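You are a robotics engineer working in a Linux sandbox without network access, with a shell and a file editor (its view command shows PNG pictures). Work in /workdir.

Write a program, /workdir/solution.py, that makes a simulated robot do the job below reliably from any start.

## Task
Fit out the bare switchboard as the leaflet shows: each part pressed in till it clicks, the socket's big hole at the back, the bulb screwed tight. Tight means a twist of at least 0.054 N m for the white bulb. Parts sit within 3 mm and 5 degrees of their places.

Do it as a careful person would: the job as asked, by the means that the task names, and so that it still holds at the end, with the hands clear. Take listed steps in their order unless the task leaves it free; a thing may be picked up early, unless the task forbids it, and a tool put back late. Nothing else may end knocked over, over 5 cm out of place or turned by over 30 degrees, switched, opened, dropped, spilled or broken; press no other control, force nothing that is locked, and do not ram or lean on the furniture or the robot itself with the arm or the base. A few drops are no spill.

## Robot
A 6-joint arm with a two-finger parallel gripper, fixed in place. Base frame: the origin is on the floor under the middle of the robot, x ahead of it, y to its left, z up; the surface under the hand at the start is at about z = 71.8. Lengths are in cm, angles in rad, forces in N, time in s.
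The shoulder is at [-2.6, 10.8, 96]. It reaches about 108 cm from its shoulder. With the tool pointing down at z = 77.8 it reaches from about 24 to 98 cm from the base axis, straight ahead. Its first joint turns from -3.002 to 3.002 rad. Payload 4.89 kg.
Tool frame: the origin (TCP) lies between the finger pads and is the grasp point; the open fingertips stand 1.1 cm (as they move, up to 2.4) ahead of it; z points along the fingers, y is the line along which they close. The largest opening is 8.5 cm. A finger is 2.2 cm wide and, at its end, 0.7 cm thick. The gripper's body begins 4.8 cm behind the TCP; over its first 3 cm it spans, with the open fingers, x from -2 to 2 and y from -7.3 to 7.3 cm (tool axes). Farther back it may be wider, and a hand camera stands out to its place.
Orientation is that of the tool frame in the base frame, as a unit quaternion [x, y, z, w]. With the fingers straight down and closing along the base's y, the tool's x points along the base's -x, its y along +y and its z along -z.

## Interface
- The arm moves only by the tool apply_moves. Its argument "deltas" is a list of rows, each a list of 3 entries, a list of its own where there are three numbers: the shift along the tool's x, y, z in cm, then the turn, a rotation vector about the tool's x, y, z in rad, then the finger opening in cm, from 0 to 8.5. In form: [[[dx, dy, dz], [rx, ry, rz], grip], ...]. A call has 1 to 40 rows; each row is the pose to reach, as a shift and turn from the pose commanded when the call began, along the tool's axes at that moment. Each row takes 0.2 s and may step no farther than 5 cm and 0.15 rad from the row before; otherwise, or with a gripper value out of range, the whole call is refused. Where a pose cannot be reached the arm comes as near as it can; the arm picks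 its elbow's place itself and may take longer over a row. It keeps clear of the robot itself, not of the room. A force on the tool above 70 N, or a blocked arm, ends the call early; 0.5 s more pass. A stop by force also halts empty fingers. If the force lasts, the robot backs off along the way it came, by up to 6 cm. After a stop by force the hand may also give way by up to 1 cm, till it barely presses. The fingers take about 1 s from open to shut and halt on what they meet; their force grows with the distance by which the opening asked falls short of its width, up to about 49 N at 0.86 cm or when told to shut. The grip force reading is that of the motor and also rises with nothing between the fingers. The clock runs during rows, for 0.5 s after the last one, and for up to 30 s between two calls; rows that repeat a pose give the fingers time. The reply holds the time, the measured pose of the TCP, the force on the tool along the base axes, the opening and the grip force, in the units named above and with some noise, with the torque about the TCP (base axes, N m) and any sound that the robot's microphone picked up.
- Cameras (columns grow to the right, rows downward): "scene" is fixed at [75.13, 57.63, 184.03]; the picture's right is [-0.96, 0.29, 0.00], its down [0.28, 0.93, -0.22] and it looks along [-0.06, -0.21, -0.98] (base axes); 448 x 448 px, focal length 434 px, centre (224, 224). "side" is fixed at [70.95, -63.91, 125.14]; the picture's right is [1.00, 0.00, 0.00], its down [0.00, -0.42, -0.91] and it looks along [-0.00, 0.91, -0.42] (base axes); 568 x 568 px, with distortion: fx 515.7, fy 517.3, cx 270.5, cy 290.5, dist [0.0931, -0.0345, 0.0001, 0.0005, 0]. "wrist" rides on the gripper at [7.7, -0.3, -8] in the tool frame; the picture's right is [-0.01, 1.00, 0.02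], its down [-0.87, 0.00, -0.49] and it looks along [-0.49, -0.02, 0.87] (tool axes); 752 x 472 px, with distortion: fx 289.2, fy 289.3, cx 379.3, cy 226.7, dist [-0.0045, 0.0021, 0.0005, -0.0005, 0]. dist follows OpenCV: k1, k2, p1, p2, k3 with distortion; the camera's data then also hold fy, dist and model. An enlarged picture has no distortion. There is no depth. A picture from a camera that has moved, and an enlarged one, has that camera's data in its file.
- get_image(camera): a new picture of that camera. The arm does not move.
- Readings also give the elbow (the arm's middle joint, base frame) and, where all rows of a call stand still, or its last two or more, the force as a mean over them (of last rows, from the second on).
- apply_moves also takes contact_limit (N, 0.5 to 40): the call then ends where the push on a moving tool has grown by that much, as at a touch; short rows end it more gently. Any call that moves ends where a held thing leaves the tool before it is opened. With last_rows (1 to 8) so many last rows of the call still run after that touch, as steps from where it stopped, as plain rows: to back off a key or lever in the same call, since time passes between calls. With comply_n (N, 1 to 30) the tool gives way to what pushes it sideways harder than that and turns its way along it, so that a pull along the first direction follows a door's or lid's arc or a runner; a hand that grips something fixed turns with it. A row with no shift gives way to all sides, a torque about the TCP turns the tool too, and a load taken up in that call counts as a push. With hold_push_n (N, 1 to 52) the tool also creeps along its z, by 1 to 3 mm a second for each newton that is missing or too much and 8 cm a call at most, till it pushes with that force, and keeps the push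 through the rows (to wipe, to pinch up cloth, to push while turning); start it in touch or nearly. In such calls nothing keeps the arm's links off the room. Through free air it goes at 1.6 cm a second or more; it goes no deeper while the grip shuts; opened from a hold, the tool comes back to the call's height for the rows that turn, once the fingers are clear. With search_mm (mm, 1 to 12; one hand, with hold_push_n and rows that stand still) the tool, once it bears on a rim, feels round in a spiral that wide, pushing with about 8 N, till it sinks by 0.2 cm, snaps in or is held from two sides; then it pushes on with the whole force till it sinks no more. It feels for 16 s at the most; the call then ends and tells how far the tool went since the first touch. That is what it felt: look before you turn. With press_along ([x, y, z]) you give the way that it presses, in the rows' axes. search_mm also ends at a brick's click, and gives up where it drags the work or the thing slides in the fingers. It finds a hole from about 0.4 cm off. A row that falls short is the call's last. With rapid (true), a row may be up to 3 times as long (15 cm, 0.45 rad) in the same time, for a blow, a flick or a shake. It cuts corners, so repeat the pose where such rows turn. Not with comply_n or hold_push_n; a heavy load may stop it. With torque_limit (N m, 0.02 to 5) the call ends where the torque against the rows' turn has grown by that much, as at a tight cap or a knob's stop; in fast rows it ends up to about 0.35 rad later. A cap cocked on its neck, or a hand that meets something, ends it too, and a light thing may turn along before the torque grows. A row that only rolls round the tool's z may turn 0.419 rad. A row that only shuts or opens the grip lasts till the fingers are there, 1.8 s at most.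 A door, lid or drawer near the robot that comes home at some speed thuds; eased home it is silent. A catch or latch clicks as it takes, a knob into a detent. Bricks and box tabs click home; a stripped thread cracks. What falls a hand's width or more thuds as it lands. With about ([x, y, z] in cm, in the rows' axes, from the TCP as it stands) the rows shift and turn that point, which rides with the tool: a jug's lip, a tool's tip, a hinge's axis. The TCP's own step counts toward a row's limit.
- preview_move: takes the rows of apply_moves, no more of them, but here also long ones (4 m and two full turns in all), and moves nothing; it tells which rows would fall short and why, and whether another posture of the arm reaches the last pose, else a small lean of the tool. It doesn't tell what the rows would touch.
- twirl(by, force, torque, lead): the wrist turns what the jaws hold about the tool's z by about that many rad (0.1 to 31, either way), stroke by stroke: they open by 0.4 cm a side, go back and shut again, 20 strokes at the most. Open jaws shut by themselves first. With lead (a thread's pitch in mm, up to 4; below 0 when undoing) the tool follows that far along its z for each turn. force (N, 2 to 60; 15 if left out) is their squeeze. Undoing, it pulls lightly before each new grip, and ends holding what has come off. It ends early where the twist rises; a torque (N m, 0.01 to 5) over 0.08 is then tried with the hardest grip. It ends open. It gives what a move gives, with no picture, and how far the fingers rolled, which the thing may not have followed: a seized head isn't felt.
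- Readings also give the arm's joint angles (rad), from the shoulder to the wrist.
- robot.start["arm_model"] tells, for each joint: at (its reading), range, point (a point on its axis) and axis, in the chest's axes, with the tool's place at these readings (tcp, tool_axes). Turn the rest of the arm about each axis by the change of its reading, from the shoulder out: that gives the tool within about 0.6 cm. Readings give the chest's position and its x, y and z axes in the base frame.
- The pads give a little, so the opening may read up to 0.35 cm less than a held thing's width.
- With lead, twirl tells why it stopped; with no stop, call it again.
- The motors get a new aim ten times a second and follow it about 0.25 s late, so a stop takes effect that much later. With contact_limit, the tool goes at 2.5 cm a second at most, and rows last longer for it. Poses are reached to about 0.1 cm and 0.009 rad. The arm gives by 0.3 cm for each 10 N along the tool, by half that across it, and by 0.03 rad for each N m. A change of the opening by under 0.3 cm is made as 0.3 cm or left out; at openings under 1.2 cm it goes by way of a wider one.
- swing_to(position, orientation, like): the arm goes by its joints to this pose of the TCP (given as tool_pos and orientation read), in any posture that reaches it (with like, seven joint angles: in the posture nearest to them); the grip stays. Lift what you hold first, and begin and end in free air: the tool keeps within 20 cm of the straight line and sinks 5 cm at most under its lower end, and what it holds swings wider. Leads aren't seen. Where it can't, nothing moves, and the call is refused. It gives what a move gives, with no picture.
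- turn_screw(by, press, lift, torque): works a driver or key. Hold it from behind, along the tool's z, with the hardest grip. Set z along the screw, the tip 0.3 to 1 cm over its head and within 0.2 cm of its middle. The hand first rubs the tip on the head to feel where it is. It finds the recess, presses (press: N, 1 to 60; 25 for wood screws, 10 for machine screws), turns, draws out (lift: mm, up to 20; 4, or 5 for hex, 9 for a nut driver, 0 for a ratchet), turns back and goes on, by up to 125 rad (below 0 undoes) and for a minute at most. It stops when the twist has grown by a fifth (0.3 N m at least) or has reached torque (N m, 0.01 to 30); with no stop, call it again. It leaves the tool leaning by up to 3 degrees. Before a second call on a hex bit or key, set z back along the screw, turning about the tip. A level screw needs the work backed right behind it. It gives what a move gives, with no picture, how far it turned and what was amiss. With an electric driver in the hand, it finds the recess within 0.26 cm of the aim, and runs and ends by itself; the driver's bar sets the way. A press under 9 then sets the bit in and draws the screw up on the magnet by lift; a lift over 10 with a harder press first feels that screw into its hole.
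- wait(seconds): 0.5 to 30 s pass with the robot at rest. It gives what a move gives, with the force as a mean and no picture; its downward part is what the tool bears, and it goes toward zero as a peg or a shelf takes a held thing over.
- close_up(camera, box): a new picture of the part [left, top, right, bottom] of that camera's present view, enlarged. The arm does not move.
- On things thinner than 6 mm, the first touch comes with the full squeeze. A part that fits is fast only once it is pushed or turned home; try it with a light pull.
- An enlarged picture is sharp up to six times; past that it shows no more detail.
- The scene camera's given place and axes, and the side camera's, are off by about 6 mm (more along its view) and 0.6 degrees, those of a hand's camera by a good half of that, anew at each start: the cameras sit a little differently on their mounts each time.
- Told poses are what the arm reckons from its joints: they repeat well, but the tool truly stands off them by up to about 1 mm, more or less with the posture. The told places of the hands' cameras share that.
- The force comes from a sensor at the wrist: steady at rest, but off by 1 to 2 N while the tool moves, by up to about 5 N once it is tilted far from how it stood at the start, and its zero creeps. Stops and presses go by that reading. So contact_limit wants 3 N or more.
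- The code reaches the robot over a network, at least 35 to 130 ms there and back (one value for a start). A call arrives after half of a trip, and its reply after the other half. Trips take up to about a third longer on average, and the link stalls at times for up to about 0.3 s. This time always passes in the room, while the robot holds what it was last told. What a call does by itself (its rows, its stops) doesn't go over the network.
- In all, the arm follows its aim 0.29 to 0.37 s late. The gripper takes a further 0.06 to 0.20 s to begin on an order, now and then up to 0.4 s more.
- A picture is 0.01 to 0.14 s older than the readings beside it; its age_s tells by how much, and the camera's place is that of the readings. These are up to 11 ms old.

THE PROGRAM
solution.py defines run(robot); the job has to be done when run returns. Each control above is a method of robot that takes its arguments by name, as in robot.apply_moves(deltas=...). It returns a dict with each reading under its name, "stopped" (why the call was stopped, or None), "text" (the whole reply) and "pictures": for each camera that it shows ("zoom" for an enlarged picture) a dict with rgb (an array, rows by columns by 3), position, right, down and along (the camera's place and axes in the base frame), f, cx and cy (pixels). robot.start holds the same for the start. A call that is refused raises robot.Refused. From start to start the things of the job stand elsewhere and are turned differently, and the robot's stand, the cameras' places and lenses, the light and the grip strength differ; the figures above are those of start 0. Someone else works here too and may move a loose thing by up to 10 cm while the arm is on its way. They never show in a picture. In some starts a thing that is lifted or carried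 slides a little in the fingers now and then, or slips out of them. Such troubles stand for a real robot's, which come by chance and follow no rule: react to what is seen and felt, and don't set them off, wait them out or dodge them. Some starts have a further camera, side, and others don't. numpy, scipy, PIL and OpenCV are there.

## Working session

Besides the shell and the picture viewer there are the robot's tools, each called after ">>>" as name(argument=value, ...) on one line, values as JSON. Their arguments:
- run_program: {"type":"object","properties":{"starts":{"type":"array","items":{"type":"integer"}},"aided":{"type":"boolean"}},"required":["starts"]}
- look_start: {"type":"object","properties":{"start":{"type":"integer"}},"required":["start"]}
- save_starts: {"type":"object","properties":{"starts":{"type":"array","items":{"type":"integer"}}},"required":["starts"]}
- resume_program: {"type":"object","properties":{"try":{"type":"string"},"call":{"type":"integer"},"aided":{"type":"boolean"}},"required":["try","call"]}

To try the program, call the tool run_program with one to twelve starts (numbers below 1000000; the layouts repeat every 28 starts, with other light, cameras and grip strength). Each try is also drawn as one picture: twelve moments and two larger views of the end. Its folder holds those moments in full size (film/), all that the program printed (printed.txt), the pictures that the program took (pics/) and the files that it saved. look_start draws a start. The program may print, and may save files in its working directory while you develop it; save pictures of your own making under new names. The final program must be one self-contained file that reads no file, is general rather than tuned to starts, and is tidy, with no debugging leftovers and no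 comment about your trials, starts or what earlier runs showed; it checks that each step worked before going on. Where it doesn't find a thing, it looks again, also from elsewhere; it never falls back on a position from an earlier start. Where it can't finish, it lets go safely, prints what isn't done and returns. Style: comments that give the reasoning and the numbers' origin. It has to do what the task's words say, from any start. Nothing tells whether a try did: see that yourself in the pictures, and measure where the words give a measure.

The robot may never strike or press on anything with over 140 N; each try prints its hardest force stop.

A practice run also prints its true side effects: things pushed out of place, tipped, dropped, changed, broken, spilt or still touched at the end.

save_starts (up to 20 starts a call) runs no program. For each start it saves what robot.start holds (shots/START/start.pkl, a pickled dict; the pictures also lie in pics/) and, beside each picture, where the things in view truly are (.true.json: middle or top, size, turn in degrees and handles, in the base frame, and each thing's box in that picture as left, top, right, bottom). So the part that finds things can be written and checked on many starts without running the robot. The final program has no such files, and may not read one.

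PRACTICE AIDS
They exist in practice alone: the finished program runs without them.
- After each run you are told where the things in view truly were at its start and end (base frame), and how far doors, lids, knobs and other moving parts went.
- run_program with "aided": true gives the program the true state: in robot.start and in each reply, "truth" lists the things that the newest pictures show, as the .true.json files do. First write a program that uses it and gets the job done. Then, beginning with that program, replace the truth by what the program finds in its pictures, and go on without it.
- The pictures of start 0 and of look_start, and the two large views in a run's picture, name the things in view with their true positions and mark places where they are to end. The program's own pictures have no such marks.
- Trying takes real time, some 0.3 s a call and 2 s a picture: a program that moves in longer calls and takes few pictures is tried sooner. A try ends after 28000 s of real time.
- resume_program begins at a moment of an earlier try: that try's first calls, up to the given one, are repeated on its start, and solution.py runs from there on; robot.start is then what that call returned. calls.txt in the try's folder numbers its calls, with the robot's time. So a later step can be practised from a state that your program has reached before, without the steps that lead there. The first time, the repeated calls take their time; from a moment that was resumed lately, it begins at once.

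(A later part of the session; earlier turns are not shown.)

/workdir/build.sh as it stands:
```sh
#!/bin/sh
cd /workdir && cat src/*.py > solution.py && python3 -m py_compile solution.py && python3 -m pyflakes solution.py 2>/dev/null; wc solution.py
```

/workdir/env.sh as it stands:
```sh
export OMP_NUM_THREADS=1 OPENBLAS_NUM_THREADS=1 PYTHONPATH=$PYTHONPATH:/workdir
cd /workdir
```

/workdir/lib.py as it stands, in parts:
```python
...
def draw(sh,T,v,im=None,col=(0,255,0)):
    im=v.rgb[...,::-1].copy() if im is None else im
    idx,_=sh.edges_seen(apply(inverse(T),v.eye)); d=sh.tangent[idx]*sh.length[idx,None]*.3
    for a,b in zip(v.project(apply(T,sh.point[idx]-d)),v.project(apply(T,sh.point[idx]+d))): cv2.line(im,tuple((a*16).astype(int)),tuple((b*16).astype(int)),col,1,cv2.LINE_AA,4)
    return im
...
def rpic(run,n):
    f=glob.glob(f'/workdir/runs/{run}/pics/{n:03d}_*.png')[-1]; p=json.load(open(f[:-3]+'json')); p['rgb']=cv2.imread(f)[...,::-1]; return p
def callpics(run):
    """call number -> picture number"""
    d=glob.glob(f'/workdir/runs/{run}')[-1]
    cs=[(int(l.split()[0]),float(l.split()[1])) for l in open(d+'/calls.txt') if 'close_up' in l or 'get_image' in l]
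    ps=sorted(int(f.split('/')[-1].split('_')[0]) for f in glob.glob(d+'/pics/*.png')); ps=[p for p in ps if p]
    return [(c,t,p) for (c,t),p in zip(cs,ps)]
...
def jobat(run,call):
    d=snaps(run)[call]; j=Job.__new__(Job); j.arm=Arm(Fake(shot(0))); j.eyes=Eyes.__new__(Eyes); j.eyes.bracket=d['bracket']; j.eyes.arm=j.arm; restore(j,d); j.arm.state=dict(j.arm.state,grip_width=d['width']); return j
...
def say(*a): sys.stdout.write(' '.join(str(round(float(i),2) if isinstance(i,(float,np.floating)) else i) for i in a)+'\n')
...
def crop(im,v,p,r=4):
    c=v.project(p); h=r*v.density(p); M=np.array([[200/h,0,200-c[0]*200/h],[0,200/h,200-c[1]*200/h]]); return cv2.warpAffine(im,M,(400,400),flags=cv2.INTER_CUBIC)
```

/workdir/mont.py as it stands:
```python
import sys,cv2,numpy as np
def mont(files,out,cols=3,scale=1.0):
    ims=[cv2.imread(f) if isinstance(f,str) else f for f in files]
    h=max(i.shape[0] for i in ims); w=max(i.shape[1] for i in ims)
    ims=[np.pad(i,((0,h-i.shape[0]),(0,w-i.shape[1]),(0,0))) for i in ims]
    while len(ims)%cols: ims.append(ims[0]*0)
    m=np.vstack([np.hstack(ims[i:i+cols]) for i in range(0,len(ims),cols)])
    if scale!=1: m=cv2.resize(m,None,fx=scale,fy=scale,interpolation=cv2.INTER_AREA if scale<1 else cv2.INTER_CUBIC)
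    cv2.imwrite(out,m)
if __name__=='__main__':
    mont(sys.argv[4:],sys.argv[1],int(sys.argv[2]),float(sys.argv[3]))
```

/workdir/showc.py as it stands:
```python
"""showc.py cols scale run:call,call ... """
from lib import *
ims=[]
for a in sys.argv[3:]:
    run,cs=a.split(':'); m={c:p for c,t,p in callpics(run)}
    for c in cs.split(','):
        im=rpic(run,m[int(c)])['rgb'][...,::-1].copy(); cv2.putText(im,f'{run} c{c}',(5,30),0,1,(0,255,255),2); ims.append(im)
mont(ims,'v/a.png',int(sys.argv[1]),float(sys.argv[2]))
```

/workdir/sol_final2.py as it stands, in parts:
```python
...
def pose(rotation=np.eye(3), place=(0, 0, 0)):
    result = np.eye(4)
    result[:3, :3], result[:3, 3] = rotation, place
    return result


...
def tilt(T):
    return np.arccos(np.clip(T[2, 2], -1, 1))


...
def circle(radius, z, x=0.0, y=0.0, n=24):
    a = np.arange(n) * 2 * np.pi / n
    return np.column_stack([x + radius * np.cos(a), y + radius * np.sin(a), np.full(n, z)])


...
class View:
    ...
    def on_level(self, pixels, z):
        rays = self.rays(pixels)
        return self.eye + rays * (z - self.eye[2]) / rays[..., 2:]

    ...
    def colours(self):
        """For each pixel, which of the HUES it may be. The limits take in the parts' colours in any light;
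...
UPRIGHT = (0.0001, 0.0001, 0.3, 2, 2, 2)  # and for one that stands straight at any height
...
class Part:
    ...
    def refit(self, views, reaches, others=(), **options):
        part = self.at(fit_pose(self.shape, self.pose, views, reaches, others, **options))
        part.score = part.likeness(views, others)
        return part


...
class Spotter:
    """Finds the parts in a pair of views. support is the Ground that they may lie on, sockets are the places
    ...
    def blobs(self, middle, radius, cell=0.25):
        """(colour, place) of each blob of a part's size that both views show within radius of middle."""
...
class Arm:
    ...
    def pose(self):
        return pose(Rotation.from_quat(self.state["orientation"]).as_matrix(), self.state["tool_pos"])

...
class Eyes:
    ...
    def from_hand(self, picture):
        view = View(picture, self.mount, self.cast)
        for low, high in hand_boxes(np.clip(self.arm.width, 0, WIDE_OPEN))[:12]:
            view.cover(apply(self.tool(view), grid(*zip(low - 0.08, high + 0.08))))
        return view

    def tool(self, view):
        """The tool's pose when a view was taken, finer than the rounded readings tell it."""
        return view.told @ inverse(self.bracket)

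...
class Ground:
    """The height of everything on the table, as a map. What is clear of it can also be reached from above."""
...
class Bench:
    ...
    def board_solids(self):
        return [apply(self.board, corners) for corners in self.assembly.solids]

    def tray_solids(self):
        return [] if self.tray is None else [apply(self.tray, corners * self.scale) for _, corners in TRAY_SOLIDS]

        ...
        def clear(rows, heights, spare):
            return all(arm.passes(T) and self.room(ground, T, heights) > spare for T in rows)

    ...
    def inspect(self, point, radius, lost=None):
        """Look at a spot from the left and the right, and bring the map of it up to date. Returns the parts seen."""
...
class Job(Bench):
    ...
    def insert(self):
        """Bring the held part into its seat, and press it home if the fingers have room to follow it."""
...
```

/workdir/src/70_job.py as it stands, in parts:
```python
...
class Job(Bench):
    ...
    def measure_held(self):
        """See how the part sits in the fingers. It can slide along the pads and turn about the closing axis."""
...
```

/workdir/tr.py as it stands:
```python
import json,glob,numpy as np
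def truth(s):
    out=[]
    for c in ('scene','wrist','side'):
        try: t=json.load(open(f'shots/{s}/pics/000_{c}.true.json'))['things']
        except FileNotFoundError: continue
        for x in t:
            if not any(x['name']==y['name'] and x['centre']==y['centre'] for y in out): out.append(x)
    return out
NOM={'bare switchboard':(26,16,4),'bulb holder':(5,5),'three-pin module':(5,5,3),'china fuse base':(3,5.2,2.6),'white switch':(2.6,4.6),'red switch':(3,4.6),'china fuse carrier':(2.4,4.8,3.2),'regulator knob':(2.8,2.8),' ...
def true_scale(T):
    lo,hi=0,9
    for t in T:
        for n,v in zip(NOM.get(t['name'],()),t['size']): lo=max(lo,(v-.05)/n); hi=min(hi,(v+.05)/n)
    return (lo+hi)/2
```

View /workdir/v/a.png

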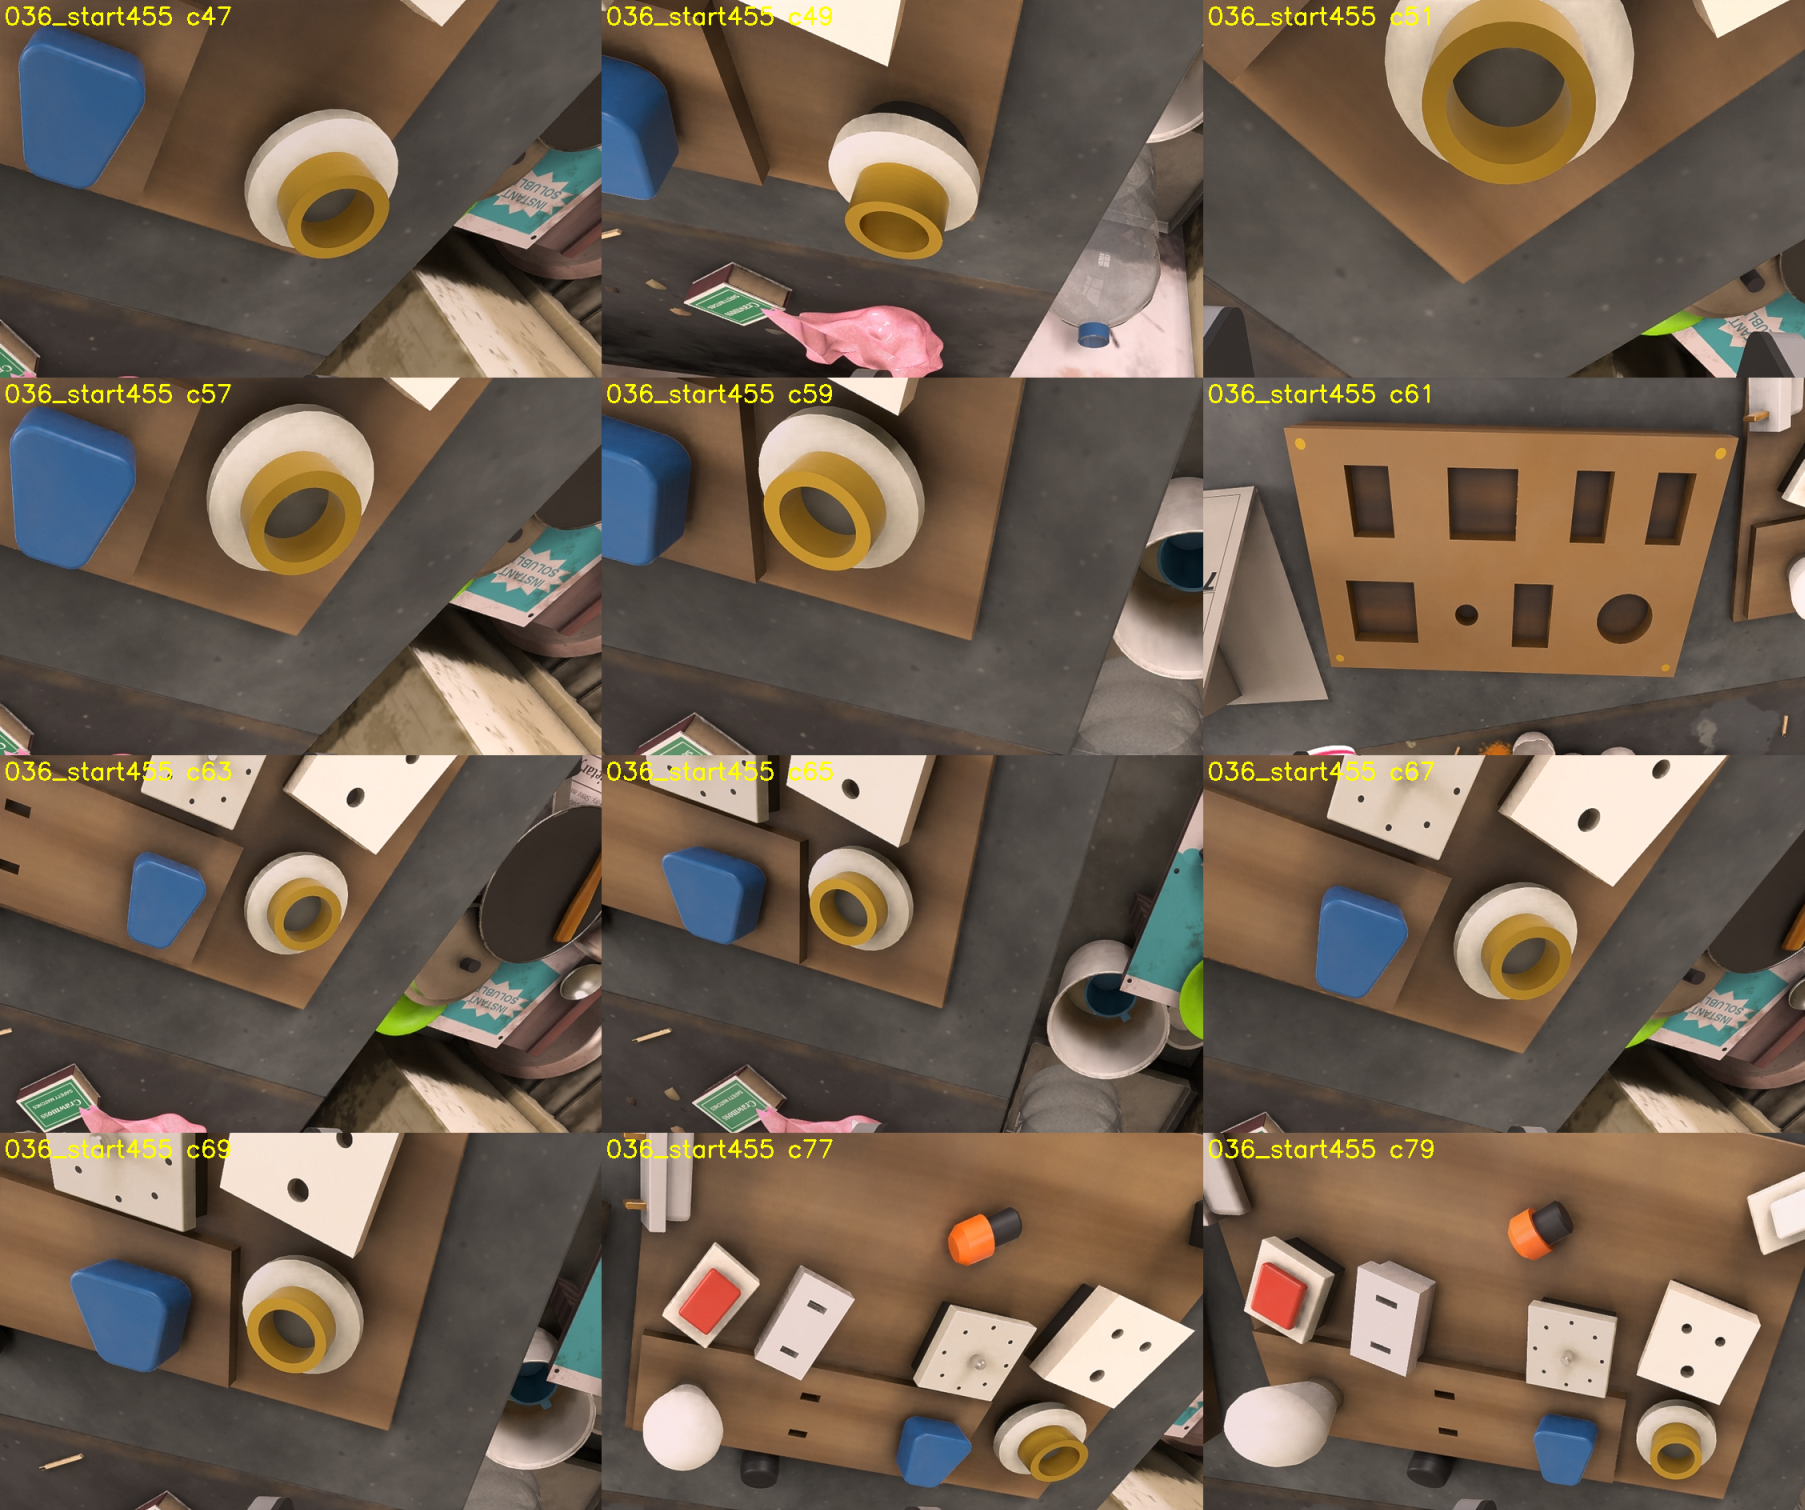

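```bash
cd /workdir && . ./env.sh && ./build.sh && cat ed.py lg audit.py src/01_note.py && cat runs/036_start448/printed.txt && ls exp
```

```text
  2355  15766 126976 solution.py
import glob
def sub(a,b,n=1):
    hits=[f for f in sorted(glob.glob('/workdir/src/*.py')) if a in open(f).read()]
    assert sum(open(f).read().count(a) for f in hits)==n,(a,hits)
    for f in hits:
        s=open(f).read().replace(a,b); open(f,'w').write(s)
def block(a,z,b):
    """replace from a up to (not including) z"""
    f,=[f for f in glob.glob('/workdir/src/*.py') if a in open(f).read()]; s=open(f).read(); assert s.count(a)==1; i=s.index(a); k=s.index(z,i+1) if z else len(s)
    open(f,'w').write(s[:i]+b+s[k:])
#!/bin/sh
# lg run pattern n
grep -A$3 -m1 "$2" runs/$1/log.txt | sed 's/  */ /g; s/; the commanded.*//; s/np.float64//g; s/\x27//g' | cut -c1-${4:-130}
import glob,re,sys,numpy as np
for r in sorted(glob.glob(f'/workdir/runs/{sys.argv[1]}_*'),key=lambda r:int(r.split('start')[1])):
    L=open(r+'/log.txt').read().splitlines(); parts=[]; other=[]
    for l in L:
        if ' == ' in l: parts.append(dict(n=' '.join(l.split()[2:-2]),snap=0,F=0,off=None,search=0,sc=0))
        if not parts: continue
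        p=parts[-1]
        if 'heard' in l:
            p['snap']+='snap' in l
            if l.split()[2:-1]!=['snap']: other.append(l.split()[0]+':'+' '.join(l.split()[2:-1]))
        m=re.search(r'  push (\d+)',l)
        if m: p['F']=int(m.group(1))
        p['search']+=' search ' in l
        m=re.search(r'seated (\S+) \[(.*?)\] \[(.*?)\]',l)
        if m: p['off']=np.array(m.group(2).split(),float); p['sc']=float(m.group(1))
    tw=[re.search(r'(\S+) \[',l).group(1)+('T' if 'torque asked' in l else '?') for l in L if 'twirl' in l]
    offs=[p['off'] for p in parts if p['off'] is not None]
    print(r.split('/')[-1],'snaps',''.join(str(p['snap']) for p in parts),'F',max([0]+[p['F'] for p in parts]),'search',''.join(str(p['search']) for p in parts),'off',np.abs(offs).max(0) if offs else '','minsc',min([1]+[p['sc'] for p in parts]),'twirl',tw,other,'cpu',L[-1].split()[-1])
import time, pickle, traceback, base64  # DEV
np.set_printoptions(precision=2, suppress=True, linewidth=200)  # DEV
RESUME = None  # DEV
ONE_STEP = True  # DEV


class Tap:  # DEV
    n, job, snaps, log = 0, None, {}, []

    def __init__(s, r): s.r = r; s.start = r.start; s.Refused = r.Refused

    def __getattr__(s, name):
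        def f(**k):
            Tap.n += 1
            o = getattr(s.r, name)(**k)
            j = Tap.job
            if o.get("stopped") and "changed by as much" not in o["stopped"] and name != "twirl": note("    stop:", o["stopped"][:110])
            if j:
                P = lambda p: p and (p.name, p.pose.copy())
                Tap.snaps[Tap.n] = dict({a: b for a, b in j.__dict__.items() if a not in ("arm", "eyes") and not callable(b)}, clutter=list(j.clutter), loose=[P(p) for p in j.loose],
                                        fitted=[P(p) for p in j.fitted], held=P(j.held), mount=j.eyes.mount, cast=j.eyes.cast, bracket=j.eyes.bracket, opening=j.arm.opening,
                                        reply={a: b for a, b in o.items() if a != "pictures"}, call=(name, k), width=j.arm.width)
            return o
        return f


def note(*items):  # DEV
    Tap.log.append(f"{Tap.n} " + " ".join(str(round(float(i), 2) if isinstance(i, (float, np.floating)) else i) for i in items))


def print(*items, _print=print, **k):  # DEV
    note("!!", *items); _print(*items, **k)


def restore(j, d):  # DEV
    j.picked, j.felt, j.fast, j.doubts = [], [], False, set()
    for a, b in d.items():
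        if a not in ("mount", "cast", "bracket", "opening", "reply", "call", "width"): setattr(j, a, b)
    P = lambda p: p and Part(p[0], j.scale, p[1])
    j.loose, j.fitted, j.held = [P(p) for p in j.loose], [P(p) for p in j.fitted], P(j.held)
    j.eyes.mount, j.eyes.cast, j.arm.opening = d["mount"], d.get("cast", (1.04, 1.01, .95)), d["opening"]


Trying again: the fuse carrier met something on its way to the seat.
Trying again: the fuse carrier met something on its way to the seat.
Trying again: the fuse carrier met something on its way to the seat.
Each part has clicked in, and the bulb is tight.
b1.py
b2.py
base.py
c1.py
c77.py
cal.pkl
cols.pkl
d1.py
e1.py
e2.py
e3.py
e4.py
e40.py
e5.py
fitboard.py
fithand.py
fitleaf.py
fitlib.py
fitparts.py
g.py
h.py
h2.py
jam.py
k1.pkl
k1.py
k2.py
k3.py
leaf.py
lift.py
pg.py
pry.py
pry2.py
s.py
s1.py
t1.py
t2.py
t3.py
t4.py
t5.py
t6.py
t7.py
u1.py
u2.py
u3.py
u4.py
u5.py
u6.py
u7.py
v1.py
v2.py
v3.py
v4.py
v5.py
v6.py
v7.py
v8.py
v9.py
w0.pkl
w1.pkl
w1.py
w10.pkl
w13.pkl
w19.pkl
w2.pkl
w2.py
w21.pkl
w23.pkl
w26.pkl
w3.py
w4.pkl
w4.py
w5.py
w6.py
w9.pkl
wrap.py
x.py
```

>>> run_program(starts=[455,448])

```text
start 455: the program ran to its end; ended at 948 s after 530 calls; force stops 0; side effects: none; picture: runs/037_start455/film.png
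truly, at the start (base frame, cm): bare switchboard middle [83.1, 45.3, 74.5], turned -59.0 degrees; bulb holder middle [51.3, 80.0, 75.4], turned -57.0 degrees; three-pin module middle [46.7, 72.2, 74.8], turned -57.0 degrees; china fuse base middle [60.4, 61.0, 74.6], turned 118.0 degrees; pilot lamp middle [50.1, 62.4, 74.3], turned 129.0 degrees; white switch middle [38.6, 69.3, 74.7], turned 76.0 degrees; white switch middle [55.3, 50.2, 74.7], turned -84.0 degrees; fan regulator middle [53.1, 68.4, 75.0], turned -47.0 degrees; red switch middle [63.8, 56.7, 74.7], turned 106.0 degrees; china fuse carrier middle [62.4, 50.3, 74.5], turned 139.0 degrees; regulator knob middle [68.6, 69.5, 73.8], turned -170.0 degrees; blue adaptor middle [57.8, 73.3, 75.1], turned -46.0 degrees; white bulb middle [69.0, 61.4, 77.0], turned -90.0 degrees
truly, at the end (base frame, cm): bare switchboard middle [83.0, 45.3, 74.5], turned -59.0 degrees; bulb holder middle [81.4, 54.8, 77.3], turned -122.0 degrees; three-pin module middle [90.7, 39.5, 76.7], turned -59.0 degrees; china fuse base middle [85.0, 48.9, 76.5], turned 121.0 degrees; pilot lamp middle [87.5, 44.8, 76.6], turned 118.0 degrees; white switch middle [76.6, 47.8, 76.6], turned 121.0 degrees; white switch middle [74.0, 52.1, 76.6], turned -59.0 degrees; fan regulator middle [80.3, 41.7, 76.9], turned -59.0 degrees; red switch middle [84.1, 35.4, 76.6], turned 121.0 degrees; china fuse carrier middle [85.0, 48.9, 78.5], turned -59.0 degrees; regulator knob middle [80.3, 41.7, 78.7], turned 170.0 degrees; blue adaptor middle [90.9, 39.6, 78.7], turned -59.0 degrees; white bulb middle [81.4, 54.8, 81.6], turned 82.0 degrees
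truly, parts that move: matchbox tray slides from 0 (shut) to 38 (open) mm: 0 at the start, 0 to 0 on the way, 0 at the end
Each part has clicked in, and the bulb is tight.

start 448: the program ran to its end; ended at 829 s after 495 calls; force stops 0; side effects: none; picture: runs/037_start448/film.png
truly, at the start (base frame, cm): bare switchboard middle [69.4, 37.1, 73.7], turned -31.0 degrees; bulb holder middle [43.6, 61.9, 74.5], turned -55.0 degrees; three-pin module middle [47.6, 74.9, 74.0], turned -175.0 degrees; china fuse base middle [45.9, 54.1, 73.8], turned 121.0 degrees; pilot lamp middle [40.6, 51.1, 73.6], turned -44.0 degrees; white switch middle [31.2, 59.1, 73.2], turned 35.0 degrees; white switch middle [46.4, 47.6, 74.0], turned 136.0 degrees; fan regulator middle [39.2, 68.3, 74.2], turned -55.0 degrees; red switch middle [53.1, 50.0, 74.0], turned 32.0 degrees; china fuse carrier middle [53.3, 60.4, 74.1], turned 123.0 degrees; regulator knob middle [36.5, 60.8, 73.5], turned 100.0 degrees; blue adaptor middle [49.1, 66.6, 74.3], turned -55.0 degrees; white bulb middle [62.4, 59.3, 73.6], turned 160.0 degrees; fittings board middle [45.8, 59.8, 72.7], turned -55.0 degrees
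truly, at the end (base frame, cm): bare switchboard middle [69.4, 37.1, 73.7], turned -31.0 degrees; bulb holder middle [64.3, 43.9, 76.2], turned -57.0 degrees; three-pin module middle [77.9, 35.7, 75.7], turned -31.0 degrees; china fuse base middle [69.5, 40.8, 75.5], turned 149.0 degrees; pilot lamp middle [73.1, 38.5, 75.6], turned -170.0 degrees; white switch middle [63.3, 36.4, 75.6], turned -31.0 degrees; white switch middle [59.5, 38.7, 75.6], turned 149.0 degrees; fan regulator middle [68.7, 33.2, 75.8], turned -121.0 degrees; red switch middle [74.3, 29.8, 75.6], turned 149.0 degrees; china fuse carrier middle [69.5, 40.8, 77.3], turned 149.0 degrees; regulator knob middle [68.7, 33.2, 77.4], turned 54.0 degrees; blue adaptor middle [77.9, 35.8, 77.5], turned -31.0 degrees; white bulb middle [64.3, 43.9, 80.0], turned -87.0 degrees; fittings board middle [45.8, 59.8, 72.7], turned -55.0 degrees
truly, parts that move: matchbox tray slides from 0 (shut) to 34 (open) mm: 0 at the start, 0 to 0 on the way, 0 at the end
Each part has clicked in, and the bulb is tight.
```

```bash
cd /workdir && . ./env.sh && cat > exp/y1.py <<'E'
import sys; sys.path.insert(0,'/workdir')
from lib import *
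def cross(state_run,state_call,run,calls):
    j=jobat(state_run,state_call); m={c:p for c,t,p in callpics(run)}
    return j,[j.eyes.from_hand(rpic(run,m[c])) for c in calls]
if __name__=='__main__':
  for calls,r,lost in (((47,49),7,None),((57,59),7,None),((63,65),11,'bulb holder'),((67,69),8.5,'bulb holder'),((77,79),11,'bulb holder')):
    j,vs=cross('037_start455',50,'036_start455',calls)
    it=iter(vs); j.look=lambda *a,**k:next(it)
    p=vs[0].on_level(vs[0].size/2,j.table+2)
    support = Ground(np.r_[p[:2], j.table], j.tray_solids() + j.board_solids(), circle(200, 0))
    sp=Spotter(vs,support,None,[],j.scale)
    say(calls,p)
    for c,pl in sp.blobs(p,1.6*r): say('   blob',c,pl)
    Tap.log.clear(); f=j.inspect(p,r,lost)
    for l in Tap.log: say('   ',l[:200])
    for q in f: say('   found',q.name,q.middle,q.score,tilt(q.pose))
E
python3 exp/y1.py
```

```text
(47, 49) [51.9  80.4  74.34]
   blob bright [50.7  78.45 75.03]
   blob dark [46.7  86.95 74.14]
    0     seen [('bulb holder', 0.94, 0)] 0
   found bulb holder [51.39 80.   75.31] 0.94 0.0
(57, 59) [51.56 80.41 74.34]
   blob dark [46.61 86.71 74.14]
    0     seen [] 0
(63, 65) [51.66 79.67 74.34]
   blob blue [57.81 73.07 75.98]
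   blob blue [39.31 88.07 74.14]
   blob bright [45.31 92.82 74.14]
   blob bright [41.06 89.07 74.14]
   blob dark [48.31 89.82 74.14]
   blob dark [66.81 86.07 74.14]
   blob dark [39.31 84.82 74.14]
   blob dark [51.81 72.82 75.03]
   blob dark [44.56 91.82 74.14]
   blob dark [55.06 74.82 75.98]
    0     seen [('adaptor', 0.88, 0)] 3
   found adaptor [57.87 73.19 75.05] 0.88 0.0
(67, 69) [51.76 77.21 74.34]
   blob blue [57.66 73.11 75.98]
   blob bright [42.41 86.61 74.14]
   blob dark [47.16 87.61 74.14]
   blob dark [51.66 72.86 75.03]
   blob dark [54.66 74.61 75.98]
    0     seen [('adaptor', 0.82, 0)] 1
   found adaptor [57.83 73.18 75.1 ] 0.82 0.0
(77, 79) [55.6  64.63 74.34]
   blob red [64.25 56.53 75.03]
   blob vivid [51.   62.28 75.03]
   blob blue [57.75 73.03 75.98]
   blob bright [47.   72.53 75.03]
   blob bright [53.25 68.53 75.03]
   blob bright [71.   61.53 75.98]
   blob bright [60.75 61.03 75.03]
   blob bright [62.25 56.03 75.03]
   blob bright [65.75 57.03 75.03]
   blob dark [51.75 73.28 75.03]
   blob dark [66.5  69.53 75.03]
   blob dark [49.   69.28 75.03]
   blob dark [49.   62.78 75.03]
   blob dark [63.   59.03 75.03]
   blob dark [60.25 57.03 75.03]
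   blob dark [59.5  64.03 75.03]
   blob dark [56.75 66.78 75.03]
    0     seen [('red switch', 0.75, 0), ('adaptor', 0.84, 0), ('socket', 0.75, 0), ('regulator', 0.74, 0), ('bulb', 0.8, 0), ('fuse base', 0.74, 0), ('pilot lamp', 0.71, 89), ('bulb holder', 0.77, 0)] 0
   found red switch [63.65 56.64 74.86] 0.75 0.0
   found adaptor [57.99 73.26 75.11] 0.84 0.0
   found socket [46.89 72.23 74.83] 0.75 0.0
   found regulator [53.09 68.31 75.  ] 0.74 0.0
   found bulb [68.95 61.22 77.03] 0.8 0.0
   found fuse base [60.32 60.93 74.67] 0.74 0.0
   found pilot lamp [50.2  62.61 74.22] 0.71 1.56
   found bulb holder [51.56 76.97 75.35] 0.77 0.0
```

```bash
cd /workdir && . ./env.sh && cat > exp/y2.py <<'E'
import sys; sys.path.insert(0,'/workdir'); sys.path.insert(0,'/workdir/exp')
from lib import *
from y1 import cross
j=jobat('037_start455',50); run='036_start455'; m={c:p for c,t,p in callpics(run)}
say([(q.name,q.middle) for q in j.loose]); say(j.eyes.cast)
ims=[]
for calls,r,lost in (((47,49),7,None),((57,59),7,None),((63,65),11,'bulb holder'),((67,69),8.5,'bulb holder'),((77,79),11,'bulb holder'),((81,83),10,'bulb holder')):
    vs=[j.eyes.from_hand(rpic(run,m[c])) for c in calls]
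    it=iter(vs); j.look=lambda *a,**k:next(it)
    p=vs[0].on_level(vs[0].size/2,j.table+2)
    say(calls,p)
    Tap.log.clear(); f=j.inspect(p,r,lost)
    for l in Tap.log: say('   ',l[:200])
    for q in f:
        if q.name=='bulb holder': say('   found',q.name,q.middle,q.score,tilt(q.pose))
    g=Part('bulb holder',j.scale,pose(place=(51.45,76.9,j.table+.85*j.scale)))
    g=g.refit(vs,(.5,.3,.15,.1),slack=UPRIGHT); say('   direct',g.middle,g.score)
    for v in vs:
        a=crop(draw(g.shape,g.pose,v),v,g.middle,5)
        b=crop((v.colours[...,[0,1,7]]*255).astype('u1'),v,g.middle,5)
        ims+=[a,b]
mont(ims[4:20],'v/a.png',4,1)
E
python3 exp/y2.py
```

```text
[('bulb holder', array([51.39, 80.  , 75.31])), ('red switch', array([63.85, 56.61, 74.87])), ('pilot lamp', array([50.26, 62.37, 74.21])), ('white switch', array([38.73, 69.5 , 74.66])), ('white switch', array([55.29, 50.1 , 74.96])), ('fuse carrier', array([62.44, 50.21, 74.44])), ('adaptor', array([57.98, 73.26, 75.08])), ('socket', array([46.88, 72.23, 74.79])), ('regulator', array([53.12, 68.34, 74.97])), ('bulb', array([68.96, 61.23, 77.04])), ('fuse base', array([60.4 , 60.96, 74.62])), ('knob', array([68.74, 69.4 , 73.81]))]
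[1.09 0.99 0.92]
(47, 49) [51.9  80.4  74.34]
    0     seen [('bulb holder', 0.94, 0)] 0
   found bulb holder [51.39 80.   75.31] 0.94 0.0
   direct [51.49 77.01 75.32] 0.02
(57, 59) [51.56 80.41 74.34]
    0     seen [] 0
   direct [51.43 76.93 75.35] 0.83
(63, 65) [51.66 79.67 74.34]
    0     seen [('adaptor', 0.88, 0)] 3
   direct [51.48 76.95 75.31] 0.8
(67, 69) [51.76 77.21 74.34]
    0     seen [('adaptor', 0.82, 0)] 4
   direct [51.5  76.98 75.35] 0.77
(77, 79) [55.6  64.63 74.34]
    0     seen [('adaptor', 0.85, 0), ('red switch', 0.75, 0), ('socket', 0.75, 0), ('regulator', 0.74, 0), ('bulb', 0.8, 0), ('fuse base', 0.74, 0), ('pilot lamp', 0.71, 89), ('bulb holder', 0.77, 0)] 4
   found bulb holder [51.56 76.97 75.35] 0.77 0.0
   direct [51.58 77.   75.35] 0.8
(81, 83) [51.83 77.12 74.34]
    0     seen [('adaptor', 0.89, 0), ('bulb holder', 0.81, 0)] 6
   found bulb holder [51.49 76.93 75.36] 0.81 0.0
   direct [51.48 76.92 75.36] 0.85
```

View /workdir/v/a.png

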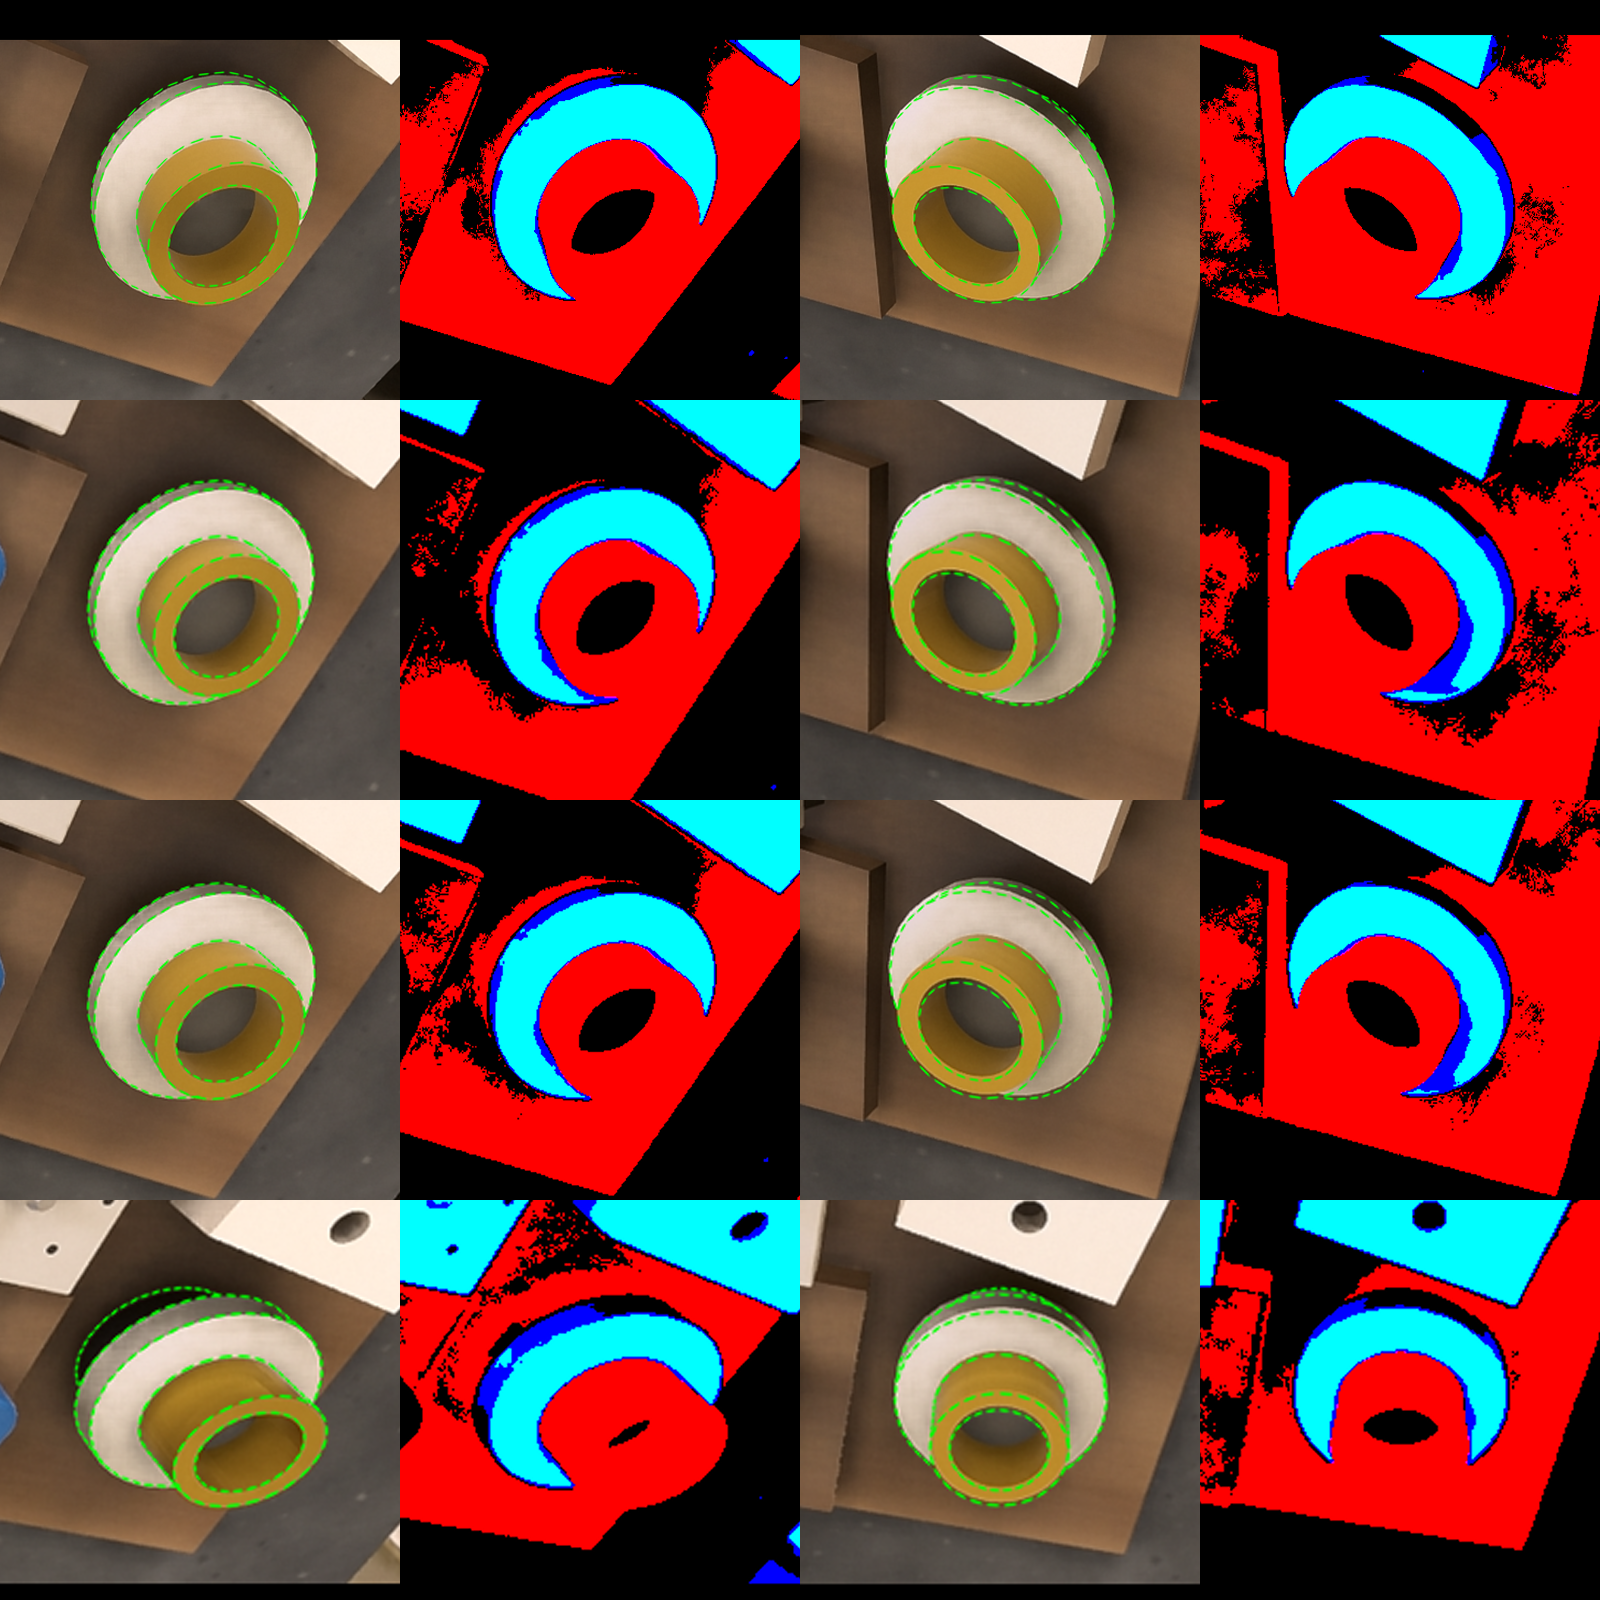

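```bash
cd /workdir && . ./env.sh && grep -n "== " runs/037_start448/log.txt; awk '$1>=330 && $1<=440' runs/036_start448/calls.txt | awk '{printf "%s:%s:%s ", $1,$2,substr($4,1,1)} END{print ""}'; ./lg 037_start448 "== fuse carrier" 30 170
```

```text
11:41 == bulb holder 84.2 27.8
27:71 == socket 128.1 31.25
45:105 == fuse base 184.3 34.48
62:135 == pilot lamp 228.2 38.48
89:196 == white switch 321.8 46.65
110:239 == white switch 384.5 51.63
129:281 == regulator 445.9 53.52
147:323 == red switch 506.6 57.68
170:368 == fuse carrier 576.7 62.65
186:398 == knob 622.3 69.63
201:428 == adaptor 663.8 71.76
218:460 == bulb 715.6 76.47
330:533.1:c 331:538.0:a 332:538.0:c 333:538.1:c 334:539.9:a 335:541.4:a 336:544.0:a 337:545.6:a 338:546.9:a 339:548.2:a 340:549.6:a 341:550.9:a 342:552.0:a 343:553.4:a 344:554.4:a 345:554.5:c 346:556.2:a 347:558.8:a 348:560.4:a 349:562.1:a 350:563.8:a 351:565.4:a 352:566.7:a 353:568.3:a 354:569.6:a 355:570.7:a 356:572.1:a 357:575.1:a 358:575.2:c 359:577.8:a 360:577.9:c 361:580.8:a 362:580.9:c 363:582.7:a 364:582.8:c 365:590.8:a 366:590.9:c 367:592.9:a 368:595.4:a 369:597.0:a 370:598.5:a 371:599.8:a 372:599.9:c 373:604.1:a 374:604.2:c 375:604.5:c 376:606.9:a 377:608.0:a 378:609.7:a 379:611.9:a 380:612.0:c 381:612.2:c 382:614.8:a 383:614.9:c 384:615.0:c 385:617.0:a 386:618.1:a 387:619.8:a 388:621.9:a 389:622.0:c 390:622.2:c 391:624.8:a 392:624.9:c 393:625.4:c 394:627.5:a 395:628.6:a 396:630.3:a 397:632.5:a 398:632.7:c 399:632.9:c 400:637.3:a 401:637.4:c 402:639.6:a 403:641.1:a 404:642.3:a 405:643.4:a 406:645.4:a 407:645.5:c 408:647.3:a 409:647.4:c 410:649.8:a 411:649.8:c 412:651.2:a 413:653.5:a 414:655.0:a 415:656.5:a 416:657.8:a 417:657.9:c 418:662.1:a 419:662.1:c 420:662.2:c 421:664.3:a 422:665.8:a 423:667.5:a 424:669.1:a 425:670.8:a 426:672.5:a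 427:673.8:a 428:675.1:a 429:676.4:a 430:677.6:a 431:678.7:a 432:680.7:a 433:680.9:c 434:682.6:a 435:682.7:c 436:685.7:a 437:685.8:c 438:687.6:a 439:687.7:c 440:690.3:a 
368 == fuse carrier 576.7 62.65
372 seen [(fuse carrier, 0.82, 0), (adaptor, 0.98, 0), (bulb, 0.92, 76)] 0
372 plan True 0.5 [0. 0.] 1.31 2.51
374 last look 0.94 [-0. 0. -0.]
377 grip 1.31 1.32 16.6 [-0.25 0.45 -0.57]
378 weight -0.47
380 held 0.83 0.83 [0. 0.02 0. ] [-0. 0. 0.1]
382 held 0.71 0.71 [-0.01 0. -0. ] [-0. 0. 0.]
383 board 0.96 [0.02 0.03 0.04]
386 touch 0.84 [-0. 0.01] 0.02
387 light push 0.77
388 firmer push 0.56
389 heard: snap 612.2
389 push 20 0.11 [-2.21 -1.65 14.36] None
398 board 0.92 [-0. -0.04 0.04]
398 seated 0.66 [ 0. -0.03 0.11] [-0. -0. 0.]
398 == knob 622.3 69.63
402 seen [(knob, 0.98, 0)] 0
402 plan True 0.1 [0. 0.] 2.61 3.81
404 last look 0.99 [-0. 0.01 -0. ]
407 grip 2.61 2.6 17.3 [-0.38 0.66 0.99]
408 weight 0.34
410 held 0.99 0.99 [0.03 0.01 0.01] [-0. 0. 0.]
413 held 1.0 1.0 [0. 0. 0.] [0. 0. 0.]
414 board 0.83 [0.03 0.03 0.07]
417 touch 0.19 [-0.03 -0.02] 0.01
418 push 20 0.16 [-4.53 -0.52 17.07] None
419 heard: snap 654.2
419 push 28 0.06 [-6.99 -1.51 25.63] None
428 board 0.87 [-0.02 -0.01 0.1 ]
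428 seated 0.95 [-0.01 0. 0.1 ] [ 0. 0. -0.]
```

```bash
cd /workdir && . ./env.sh && python3 showc.py 3 0.8 036_start448:366,372,374,375,381,383,384,392,393,401,417,419
```

```text
(no output)
```

View /workdir/v/a.png

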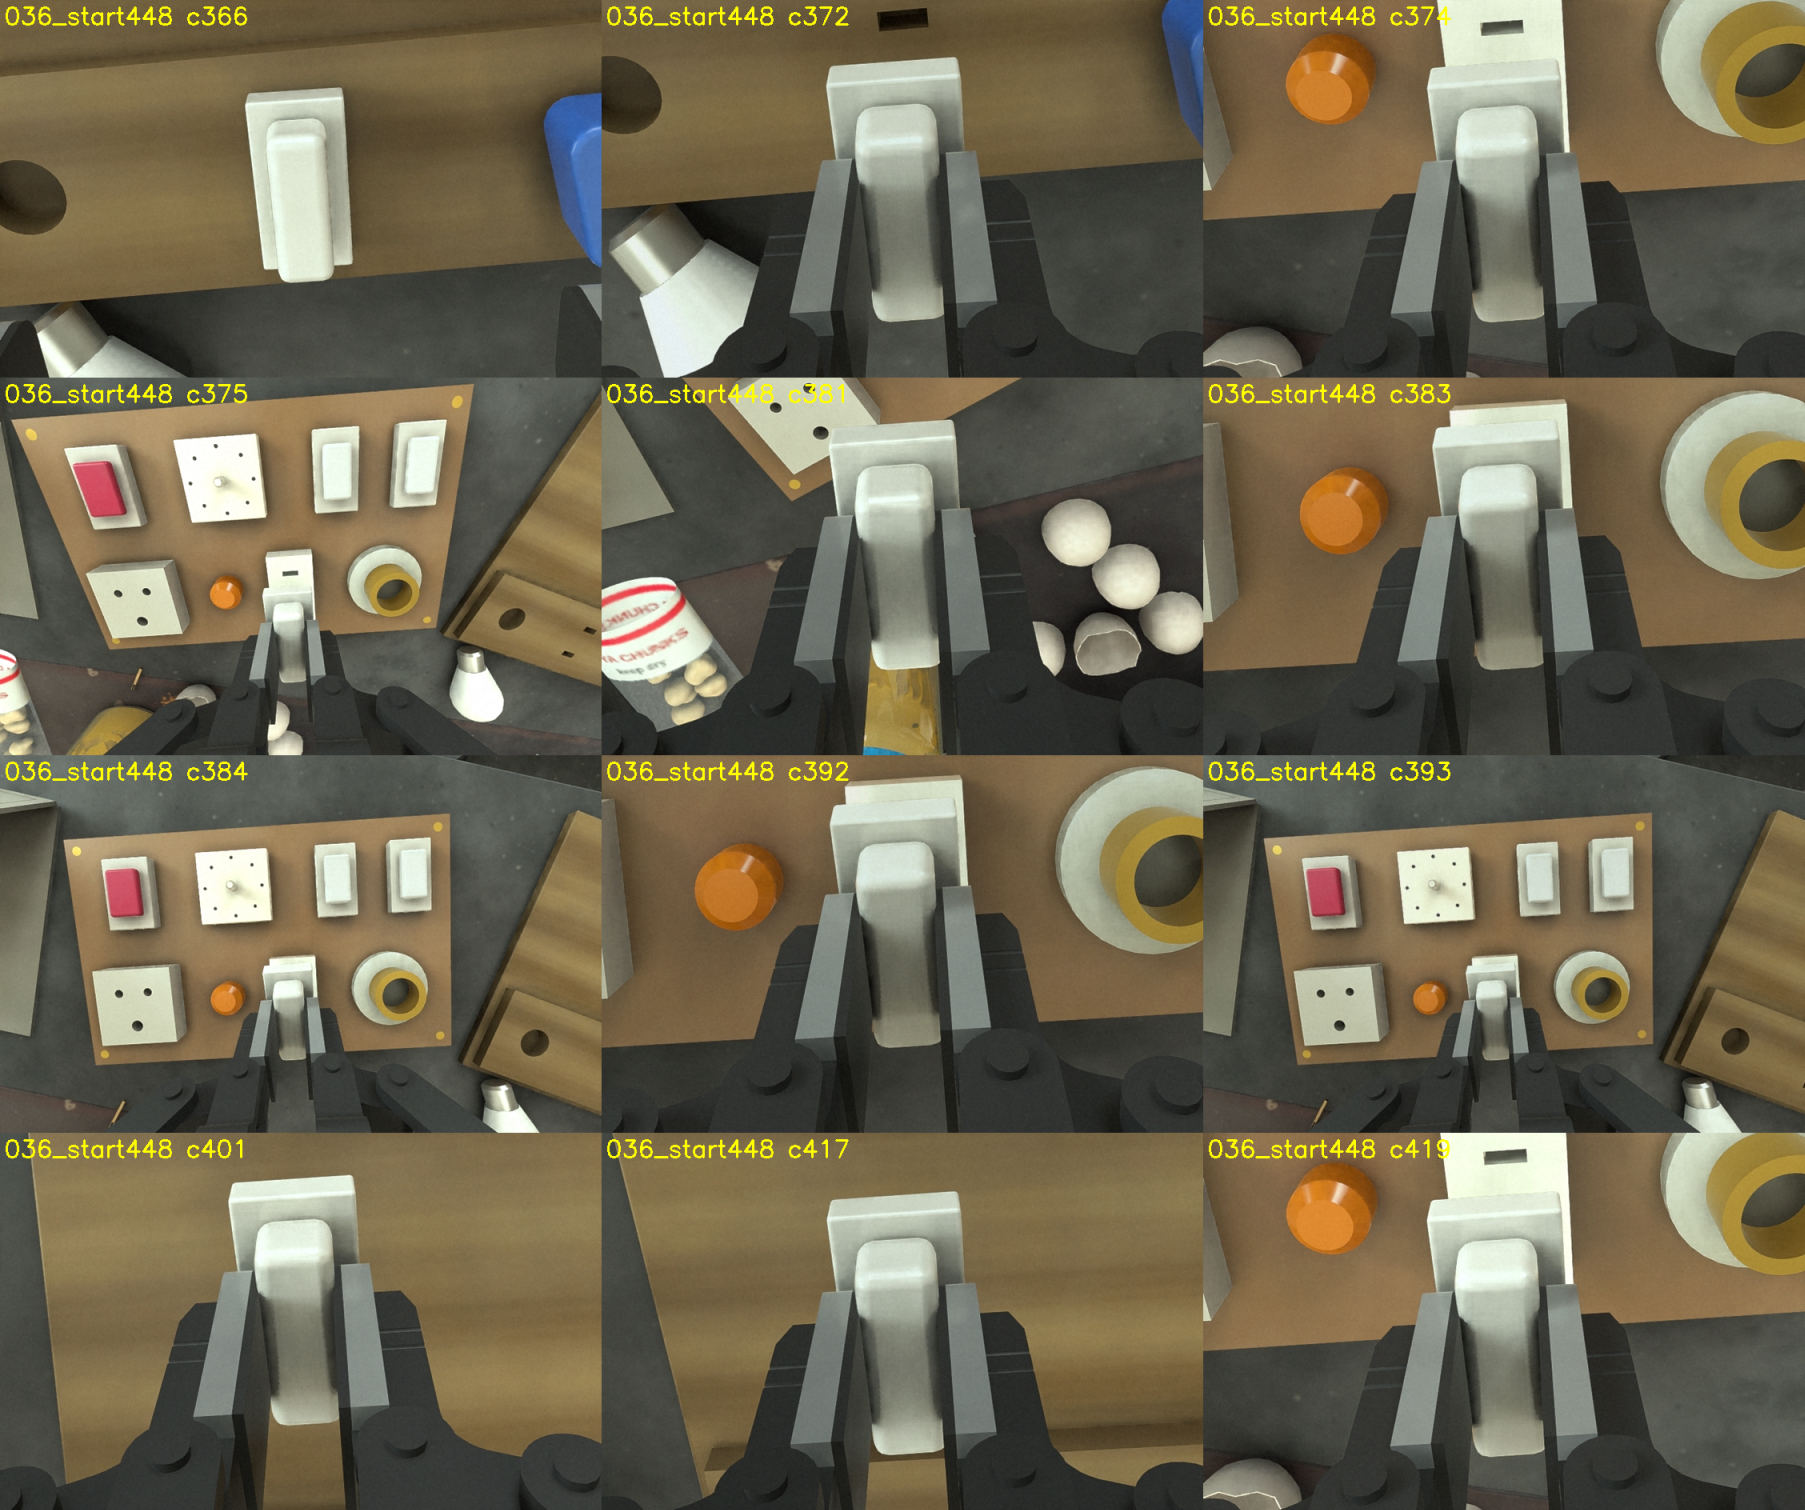

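```bash
cd /workdir && . ./env.sh && cat > exp/y3.py <<'E'
import sys; sys.path.insert(0,'/workdir'); sys.path.insert(0,'/workdir/exp')
from lib import *
j=jobat('037_start448',380); run='036_start448'; m={c:p for c,t,p in callpics(run)}
j.require_hold=lambda:None; ims=[]
for c in (372,374,381,383,390,392):
    v=j.eyes.from_hand(rpic(run,m[c])); j.eyes.zoom=lambda *a:v
    b=j.held; Tap.log.clear(); j.measure_held(); say(c,*Tap.log)
    T=j.eyes.tool(v); ims.append(draw(j.held.shape,T@j.held.pose,v,draw(b.shape,T@b.pose,v,col=(0,0,255))))
mont(ims,'v/a.png',2,1.2)
E
python3 exp/y3.py; grep -n -A45 "def measure_held" src/70_job.py | grep -n note
```

```text
372 0     held 0.93 0.93 [ 0.02 -0.    0.01] [ 0.  -0.  -0.1]
374 0     held 0.56 0.68 [ 0.02  0.01 -0.77] [  0.  -17.5   0. ]
381 0     held 0.82 0.82 [-0.  0.  0.] [ 0. -0. -0.]
383 0     held 0.66 0.66 [0.01 0.   0.  ] [ 0. -0. -0.]
390 0     held 0.79 0.79 [-0.01  0.   -0.  ] [ 0. -0.  0.]
392 0     held 0.58 0.58 [0.01 0.   0.  ] [ 0. -0. -0.]
32:204-        note("    held", first, best.score, best.middle - held.middle, np.degrees(turn_vector(best.pose @ inverse(held.pose))).round(1))
37:209-        """Open just enough, and rise. The part is noted as lying where the hand left it."""
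```

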